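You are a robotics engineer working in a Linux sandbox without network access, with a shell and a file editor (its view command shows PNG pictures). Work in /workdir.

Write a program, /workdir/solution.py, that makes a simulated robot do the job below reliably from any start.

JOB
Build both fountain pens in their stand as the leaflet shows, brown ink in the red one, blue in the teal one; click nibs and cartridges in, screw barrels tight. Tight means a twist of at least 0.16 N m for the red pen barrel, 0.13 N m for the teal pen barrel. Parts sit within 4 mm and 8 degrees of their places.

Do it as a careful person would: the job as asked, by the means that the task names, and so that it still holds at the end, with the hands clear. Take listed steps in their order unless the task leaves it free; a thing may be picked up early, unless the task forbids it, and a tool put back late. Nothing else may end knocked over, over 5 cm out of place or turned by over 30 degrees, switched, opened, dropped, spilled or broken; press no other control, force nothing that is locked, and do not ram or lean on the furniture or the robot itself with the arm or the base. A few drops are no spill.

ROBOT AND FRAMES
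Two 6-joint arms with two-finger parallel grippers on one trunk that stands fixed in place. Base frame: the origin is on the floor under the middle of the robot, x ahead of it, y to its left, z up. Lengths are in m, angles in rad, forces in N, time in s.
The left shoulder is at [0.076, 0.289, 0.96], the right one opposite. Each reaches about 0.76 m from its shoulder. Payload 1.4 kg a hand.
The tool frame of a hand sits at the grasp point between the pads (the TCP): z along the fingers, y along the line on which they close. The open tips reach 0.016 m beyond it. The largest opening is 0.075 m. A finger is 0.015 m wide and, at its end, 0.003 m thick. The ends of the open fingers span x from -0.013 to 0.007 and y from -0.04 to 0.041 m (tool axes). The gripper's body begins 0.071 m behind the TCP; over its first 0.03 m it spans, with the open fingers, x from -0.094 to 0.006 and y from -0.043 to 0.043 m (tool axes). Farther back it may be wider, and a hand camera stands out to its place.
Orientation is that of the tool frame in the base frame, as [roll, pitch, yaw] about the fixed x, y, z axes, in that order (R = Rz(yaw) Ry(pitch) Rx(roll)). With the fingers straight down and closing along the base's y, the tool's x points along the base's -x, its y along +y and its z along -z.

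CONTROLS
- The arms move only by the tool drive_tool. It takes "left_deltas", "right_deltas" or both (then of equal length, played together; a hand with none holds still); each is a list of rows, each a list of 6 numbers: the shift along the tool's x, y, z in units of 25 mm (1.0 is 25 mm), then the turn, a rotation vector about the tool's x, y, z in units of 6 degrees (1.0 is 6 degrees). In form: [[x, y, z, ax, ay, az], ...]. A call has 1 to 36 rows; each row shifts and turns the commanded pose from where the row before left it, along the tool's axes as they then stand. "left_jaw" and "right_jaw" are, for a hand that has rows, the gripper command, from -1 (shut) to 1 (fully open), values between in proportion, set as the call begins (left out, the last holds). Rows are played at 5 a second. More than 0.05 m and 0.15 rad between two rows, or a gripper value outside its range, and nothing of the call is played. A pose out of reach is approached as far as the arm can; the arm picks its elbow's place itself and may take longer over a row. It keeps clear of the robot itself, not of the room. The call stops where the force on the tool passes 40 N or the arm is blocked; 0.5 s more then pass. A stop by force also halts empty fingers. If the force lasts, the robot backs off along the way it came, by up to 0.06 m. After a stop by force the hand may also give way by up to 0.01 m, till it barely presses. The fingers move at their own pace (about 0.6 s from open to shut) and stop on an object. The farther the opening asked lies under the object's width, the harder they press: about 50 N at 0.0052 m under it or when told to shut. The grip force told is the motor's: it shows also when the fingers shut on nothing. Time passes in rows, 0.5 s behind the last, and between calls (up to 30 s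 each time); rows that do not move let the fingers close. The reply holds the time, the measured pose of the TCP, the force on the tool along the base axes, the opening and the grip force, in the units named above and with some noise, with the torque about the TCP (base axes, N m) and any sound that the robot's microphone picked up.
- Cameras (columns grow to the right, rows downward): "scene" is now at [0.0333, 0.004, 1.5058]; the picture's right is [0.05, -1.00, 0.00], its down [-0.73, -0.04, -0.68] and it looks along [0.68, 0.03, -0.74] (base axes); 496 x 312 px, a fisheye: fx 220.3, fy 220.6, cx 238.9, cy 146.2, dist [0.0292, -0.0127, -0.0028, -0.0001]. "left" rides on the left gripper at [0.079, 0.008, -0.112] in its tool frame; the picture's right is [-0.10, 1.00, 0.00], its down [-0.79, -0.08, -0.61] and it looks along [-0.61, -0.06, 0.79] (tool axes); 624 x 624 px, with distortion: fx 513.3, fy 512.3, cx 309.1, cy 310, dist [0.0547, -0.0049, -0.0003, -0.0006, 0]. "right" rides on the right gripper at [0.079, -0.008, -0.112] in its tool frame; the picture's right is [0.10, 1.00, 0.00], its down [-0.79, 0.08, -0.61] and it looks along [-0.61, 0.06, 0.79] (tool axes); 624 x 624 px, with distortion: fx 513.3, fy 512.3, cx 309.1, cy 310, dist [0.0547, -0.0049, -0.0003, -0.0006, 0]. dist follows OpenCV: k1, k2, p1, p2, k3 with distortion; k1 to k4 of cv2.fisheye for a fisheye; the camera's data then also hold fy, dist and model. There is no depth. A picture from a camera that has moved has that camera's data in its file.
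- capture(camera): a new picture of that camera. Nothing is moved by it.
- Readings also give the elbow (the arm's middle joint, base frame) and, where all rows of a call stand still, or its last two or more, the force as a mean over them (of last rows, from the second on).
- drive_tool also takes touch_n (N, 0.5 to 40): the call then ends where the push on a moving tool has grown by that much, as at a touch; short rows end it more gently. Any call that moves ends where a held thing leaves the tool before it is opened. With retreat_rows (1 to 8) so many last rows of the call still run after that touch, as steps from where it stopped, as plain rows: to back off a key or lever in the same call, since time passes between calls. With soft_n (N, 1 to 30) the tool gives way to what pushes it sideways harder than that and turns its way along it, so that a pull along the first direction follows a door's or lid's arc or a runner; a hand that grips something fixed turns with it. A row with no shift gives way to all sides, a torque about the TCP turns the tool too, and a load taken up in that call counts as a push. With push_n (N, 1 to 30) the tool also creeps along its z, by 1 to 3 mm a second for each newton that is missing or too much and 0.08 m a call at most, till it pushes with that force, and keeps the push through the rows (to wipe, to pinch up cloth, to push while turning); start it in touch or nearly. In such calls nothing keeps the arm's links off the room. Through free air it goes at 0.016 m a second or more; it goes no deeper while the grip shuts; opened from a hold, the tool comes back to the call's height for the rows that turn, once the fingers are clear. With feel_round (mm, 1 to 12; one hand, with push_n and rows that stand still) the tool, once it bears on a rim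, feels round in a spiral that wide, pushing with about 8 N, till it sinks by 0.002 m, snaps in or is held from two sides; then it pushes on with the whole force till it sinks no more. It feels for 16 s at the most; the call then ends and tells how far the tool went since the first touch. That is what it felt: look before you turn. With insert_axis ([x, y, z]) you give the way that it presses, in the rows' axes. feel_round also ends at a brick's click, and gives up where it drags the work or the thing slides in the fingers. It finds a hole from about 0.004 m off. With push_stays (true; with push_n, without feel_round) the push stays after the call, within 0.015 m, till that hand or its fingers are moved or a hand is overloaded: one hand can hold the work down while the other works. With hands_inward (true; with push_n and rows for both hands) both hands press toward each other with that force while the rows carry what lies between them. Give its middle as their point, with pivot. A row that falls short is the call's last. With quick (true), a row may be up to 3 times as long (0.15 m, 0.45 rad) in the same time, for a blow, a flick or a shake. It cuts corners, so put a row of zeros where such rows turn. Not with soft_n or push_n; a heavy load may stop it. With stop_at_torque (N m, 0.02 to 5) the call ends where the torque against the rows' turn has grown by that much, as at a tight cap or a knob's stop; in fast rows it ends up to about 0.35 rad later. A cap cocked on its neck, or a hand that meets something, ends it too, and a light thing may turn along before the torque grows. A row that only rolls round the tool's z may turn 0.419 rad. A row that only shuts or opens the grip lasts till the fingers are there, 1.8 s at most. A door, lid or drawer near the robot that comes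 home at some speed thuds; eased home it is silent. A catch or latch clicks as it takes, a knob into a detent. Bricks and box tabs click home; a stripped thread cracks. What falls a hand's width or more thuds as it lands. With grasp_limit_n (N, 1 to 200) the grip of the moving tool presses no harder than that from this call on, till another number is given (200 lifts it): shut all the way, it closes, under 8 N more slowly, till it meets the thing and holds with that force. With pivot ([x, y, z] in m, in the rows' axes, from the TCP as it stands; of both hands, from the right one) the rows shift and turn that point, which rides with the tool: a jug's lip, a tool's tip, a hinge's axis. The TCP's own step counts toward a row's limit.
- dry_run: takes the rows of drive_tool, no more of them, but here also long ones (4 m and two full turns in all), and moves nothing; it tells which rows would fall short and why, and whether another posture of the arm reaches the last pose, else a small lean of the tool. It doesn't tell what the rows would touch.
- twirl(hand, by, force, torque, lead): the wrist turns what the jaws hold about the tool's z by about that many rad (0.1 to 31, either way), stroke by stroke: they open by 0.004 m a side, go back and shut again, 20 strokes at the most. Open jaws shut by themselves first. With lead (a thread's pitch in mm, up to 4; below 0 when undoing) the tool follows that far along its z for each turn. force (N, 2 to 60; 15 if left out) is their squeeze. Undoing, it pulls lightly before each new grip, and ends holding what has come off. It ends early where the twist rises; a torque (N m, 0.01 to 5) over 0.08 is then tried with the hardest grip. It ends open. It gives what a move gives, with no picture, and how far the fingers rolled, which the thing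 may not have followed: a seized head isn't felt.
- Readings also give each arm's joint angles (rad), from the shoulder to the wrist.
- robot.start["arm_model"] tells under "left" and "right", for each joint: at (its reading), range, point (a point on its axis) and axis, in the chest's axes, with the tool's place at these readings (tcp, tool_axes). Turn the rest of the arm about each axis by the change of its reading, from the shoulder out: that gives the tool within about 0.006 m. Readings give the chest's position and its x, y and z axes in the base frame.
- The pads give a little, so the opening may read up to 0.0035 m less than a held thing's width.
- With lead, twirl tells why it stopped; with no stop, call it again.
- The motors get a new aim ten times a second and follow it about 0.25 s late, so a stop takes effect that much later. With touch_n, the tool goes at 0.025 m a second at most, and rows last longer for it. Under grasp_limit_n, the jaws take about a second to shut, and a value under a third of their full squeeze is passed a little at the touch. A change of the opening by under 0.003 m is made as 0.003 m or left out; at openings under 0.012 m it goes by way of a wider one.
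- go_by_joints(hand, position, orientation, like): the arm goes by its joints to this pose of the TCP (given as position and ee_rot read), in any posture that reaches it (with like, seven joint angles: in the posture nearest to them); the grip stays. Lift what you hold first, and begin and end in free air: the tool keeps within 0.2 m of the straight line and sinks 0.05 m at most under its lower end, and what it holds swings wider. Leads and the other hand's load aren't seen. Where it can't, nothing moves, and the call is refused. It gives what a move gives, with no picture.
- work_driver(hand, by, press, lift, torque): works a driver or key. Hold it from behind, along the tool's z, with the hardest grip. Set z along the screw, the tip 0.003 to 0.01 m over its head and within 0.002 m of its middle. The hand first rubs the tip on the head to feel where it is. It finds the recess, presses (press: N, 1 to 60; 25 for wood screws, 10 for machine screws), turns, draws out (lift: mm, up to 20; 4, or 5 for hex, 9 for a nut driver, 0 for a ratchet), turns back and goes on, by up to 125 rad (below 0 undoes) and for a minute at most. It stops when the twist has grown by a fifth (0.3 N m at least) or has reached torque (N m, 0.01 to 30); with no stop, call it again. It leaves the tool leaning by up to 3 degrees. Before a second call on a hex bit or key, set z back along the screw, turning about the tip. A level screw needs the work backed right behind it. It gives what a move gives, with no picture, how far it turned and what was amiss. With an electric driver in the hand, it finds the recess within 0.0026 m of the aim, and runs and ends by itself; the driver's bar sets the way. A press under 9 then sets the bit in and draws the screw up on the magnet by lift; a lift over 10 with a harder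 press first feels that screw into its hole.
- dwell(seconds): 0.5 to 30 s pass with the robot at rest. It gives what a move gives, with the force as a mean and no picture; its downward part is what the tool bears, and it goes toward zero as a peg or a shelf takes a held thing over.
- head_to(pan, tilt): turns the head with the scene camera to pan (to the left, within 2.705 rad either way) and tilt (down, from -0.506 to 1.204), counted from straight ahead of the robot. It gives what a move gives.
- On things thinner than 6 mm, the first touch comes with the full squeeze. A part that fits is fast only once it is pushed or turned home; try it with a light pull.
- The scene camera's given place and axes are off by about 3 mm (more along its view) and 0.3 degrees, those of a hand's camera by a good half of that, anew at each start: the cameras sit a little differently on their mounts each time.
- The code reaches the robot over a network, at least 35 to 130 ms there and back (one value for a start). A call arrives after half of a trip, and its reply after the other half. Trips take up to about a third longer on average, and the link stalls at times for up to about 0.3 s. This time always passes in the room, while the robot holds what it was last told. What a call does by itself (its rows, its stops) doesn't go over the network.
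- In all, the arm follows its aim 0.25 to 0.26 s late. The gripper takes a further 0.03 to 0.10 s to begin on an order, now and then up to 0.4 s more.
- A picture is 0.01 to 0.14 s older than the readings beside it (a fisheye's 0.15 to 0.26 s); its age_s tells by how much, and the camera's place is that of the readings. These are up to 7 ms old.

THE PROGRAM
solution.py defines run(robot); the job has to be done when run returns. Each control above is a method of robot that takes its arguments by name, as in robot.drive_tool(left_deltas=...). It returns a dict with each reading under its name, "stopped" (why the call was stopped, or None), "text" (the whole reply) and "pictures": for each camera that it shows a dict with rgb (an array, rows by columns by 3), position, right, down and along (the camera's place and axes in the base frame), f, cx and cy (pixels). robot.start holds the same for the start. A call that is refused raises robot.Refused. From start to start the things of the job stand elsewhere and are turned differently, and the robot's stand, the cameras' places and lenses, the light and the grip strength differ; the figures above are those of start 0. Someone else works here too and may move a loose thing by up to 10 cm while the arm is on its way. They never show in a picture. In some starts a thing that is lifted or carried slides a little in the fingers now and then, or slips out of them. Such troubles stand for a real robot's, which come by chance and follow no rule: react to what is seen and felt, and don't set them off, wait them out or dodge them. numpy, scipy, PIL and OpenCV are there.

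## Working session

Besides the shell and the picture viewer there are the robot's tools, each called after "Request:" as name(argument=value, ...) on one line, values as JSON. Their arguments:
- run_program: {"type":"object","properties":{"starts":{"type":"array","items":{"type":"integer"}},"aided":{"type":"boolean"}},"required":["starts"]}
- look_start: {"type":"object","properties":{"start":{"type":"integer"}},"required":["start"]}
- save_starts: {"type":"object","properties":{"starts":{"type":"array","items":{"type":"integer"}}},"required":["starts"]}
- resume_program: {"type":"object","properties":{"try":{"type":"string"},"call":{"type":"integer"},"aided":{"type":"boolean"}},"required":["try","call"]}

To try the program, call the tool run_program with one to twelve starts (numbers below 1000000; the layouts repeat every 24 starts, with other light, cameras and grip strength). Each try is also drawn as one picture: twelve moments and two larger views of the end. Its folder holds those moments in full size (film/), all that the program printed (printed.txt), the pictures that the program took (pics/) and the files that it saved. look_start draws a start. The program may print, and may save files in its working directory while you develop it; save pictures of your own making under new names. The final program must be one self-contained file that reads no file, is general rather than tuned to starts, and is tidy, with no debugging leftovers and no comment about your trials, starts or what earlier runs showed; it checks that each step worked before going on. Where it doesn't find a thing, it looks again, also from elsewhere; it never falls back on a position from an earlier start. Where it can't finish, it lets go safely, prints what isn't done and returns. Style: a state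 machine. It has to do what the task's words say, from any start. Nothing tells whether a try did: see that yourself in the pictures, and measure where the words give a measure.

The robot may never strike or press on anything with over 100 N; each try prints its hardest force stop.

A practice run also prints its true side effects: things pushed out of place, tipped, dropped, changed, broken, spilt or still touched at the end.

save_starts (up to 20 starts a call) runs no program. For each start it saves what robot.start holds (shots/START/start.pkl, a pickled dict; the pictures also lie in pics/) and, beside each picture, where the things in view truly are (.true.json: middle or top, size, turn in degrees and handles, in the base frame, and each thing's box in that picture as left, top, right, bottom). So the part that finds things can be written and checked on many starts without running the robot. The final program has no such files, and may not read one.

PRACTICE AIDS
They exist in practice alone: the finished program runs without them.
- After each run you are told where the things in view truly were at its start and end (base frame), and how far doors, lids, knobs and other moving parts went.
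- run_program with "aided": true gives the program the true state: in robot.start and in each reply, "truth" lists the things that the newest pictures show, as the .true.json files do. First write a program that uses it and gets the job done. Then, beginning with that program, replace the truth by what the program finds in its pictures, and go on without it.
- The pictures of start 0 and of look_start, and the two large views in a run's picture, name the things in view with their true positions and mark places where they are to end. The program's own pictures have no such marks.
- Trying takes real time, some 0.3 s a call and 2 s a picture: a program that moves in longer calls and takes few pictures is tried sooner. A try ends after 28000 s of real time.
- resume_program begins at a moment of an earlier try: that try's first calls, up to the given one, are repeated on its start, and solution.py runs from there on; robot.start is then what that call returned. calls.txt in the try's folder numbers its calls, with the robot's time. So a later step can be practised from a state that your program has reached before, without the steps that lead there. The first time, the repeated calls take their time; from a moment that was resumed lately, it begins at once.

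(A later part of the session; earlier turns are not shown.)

View /workdir/dev/chk120.png

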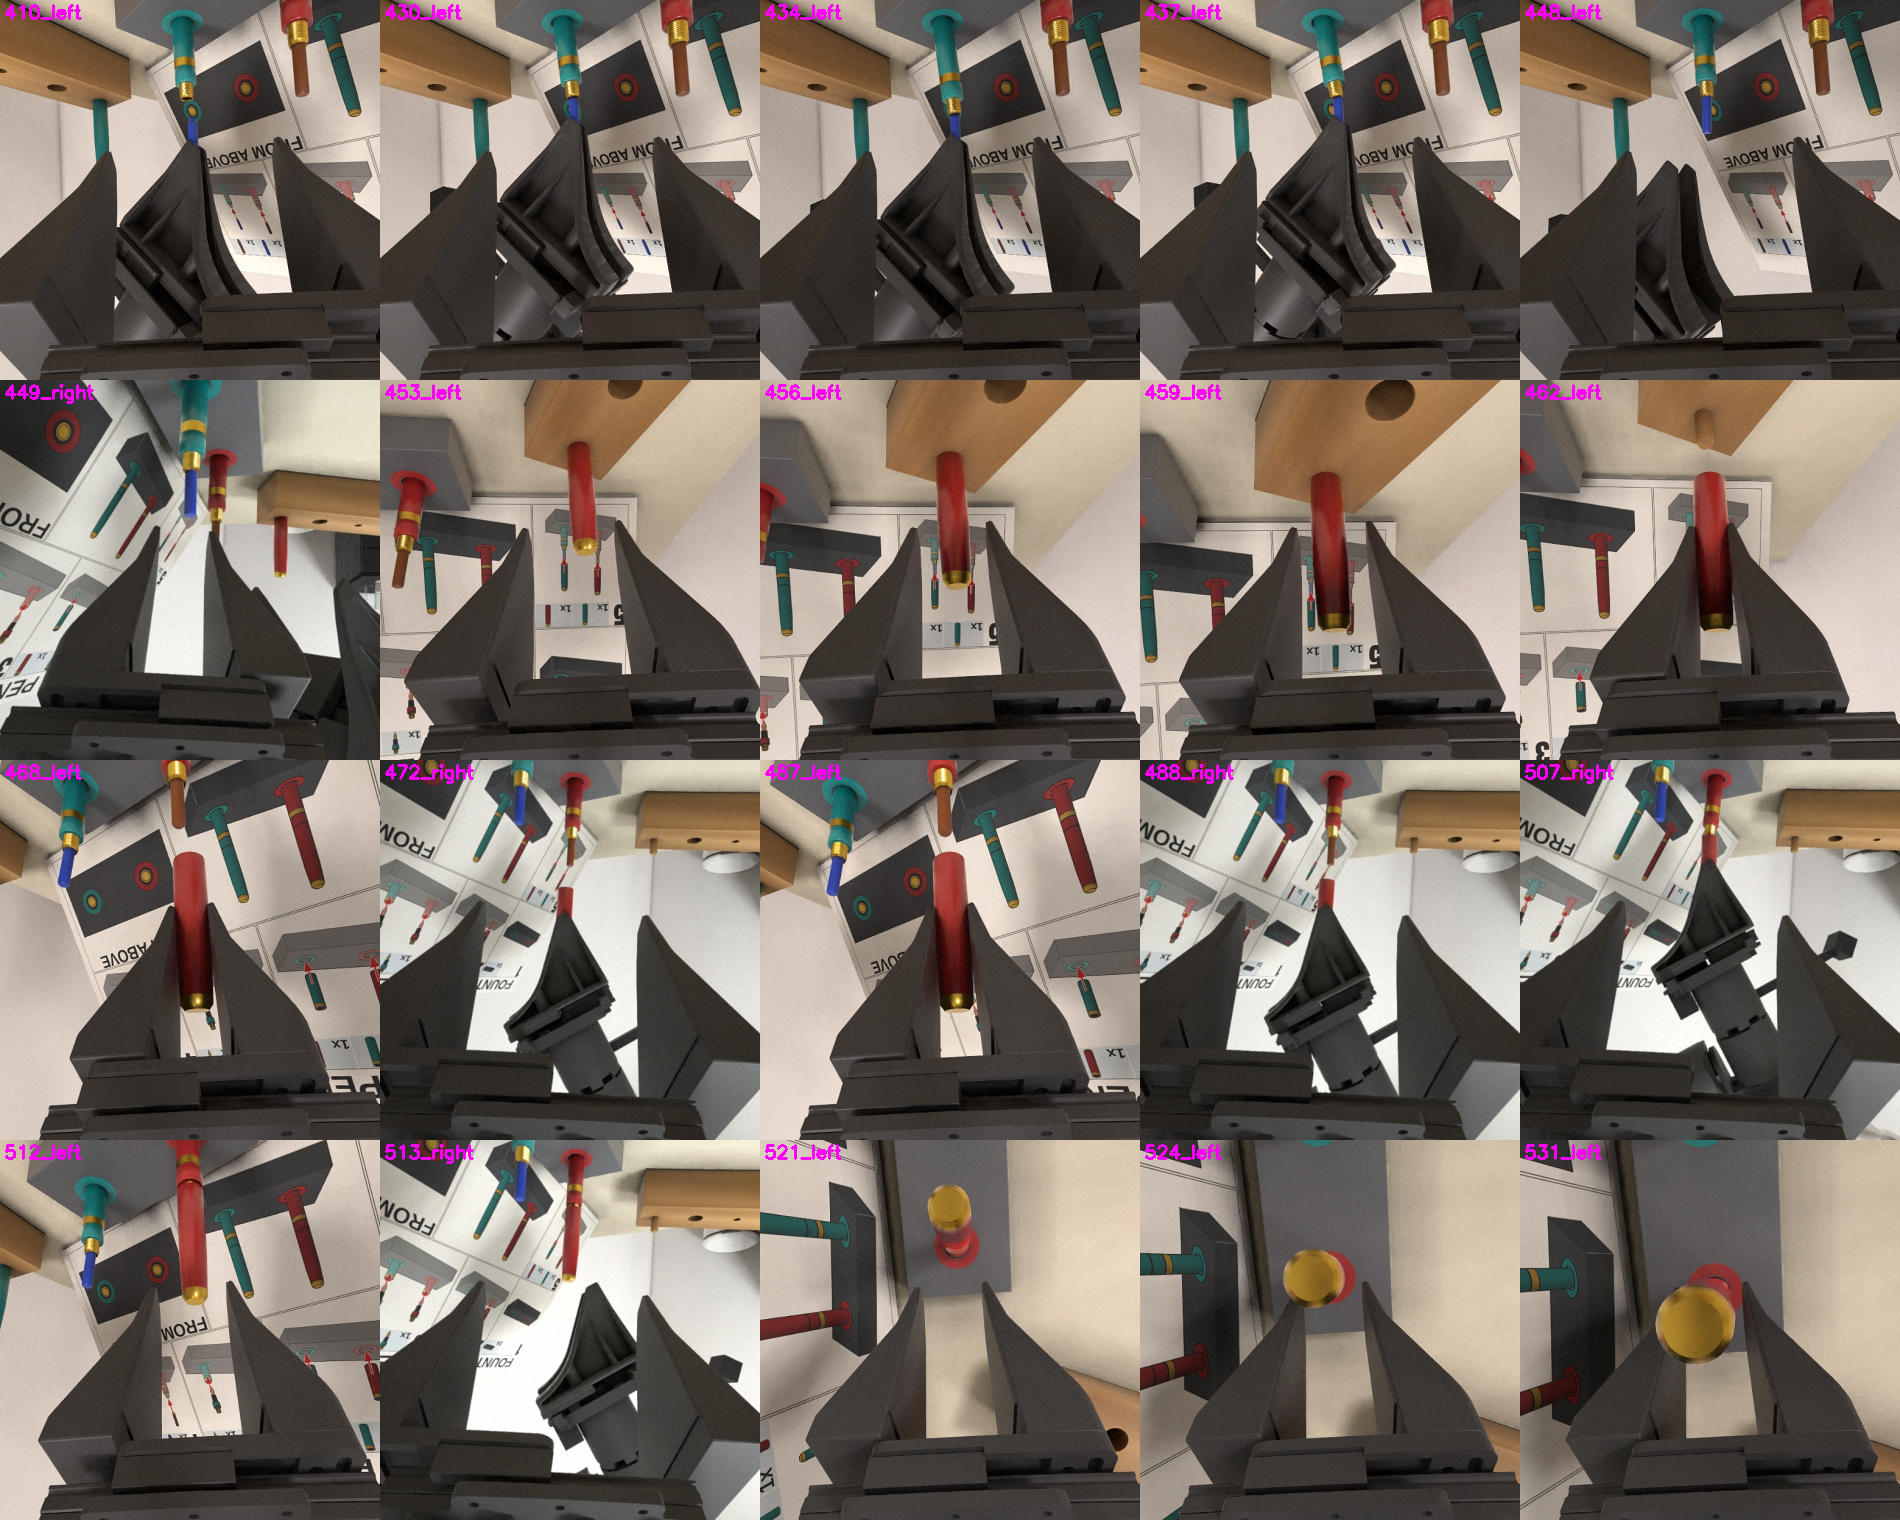

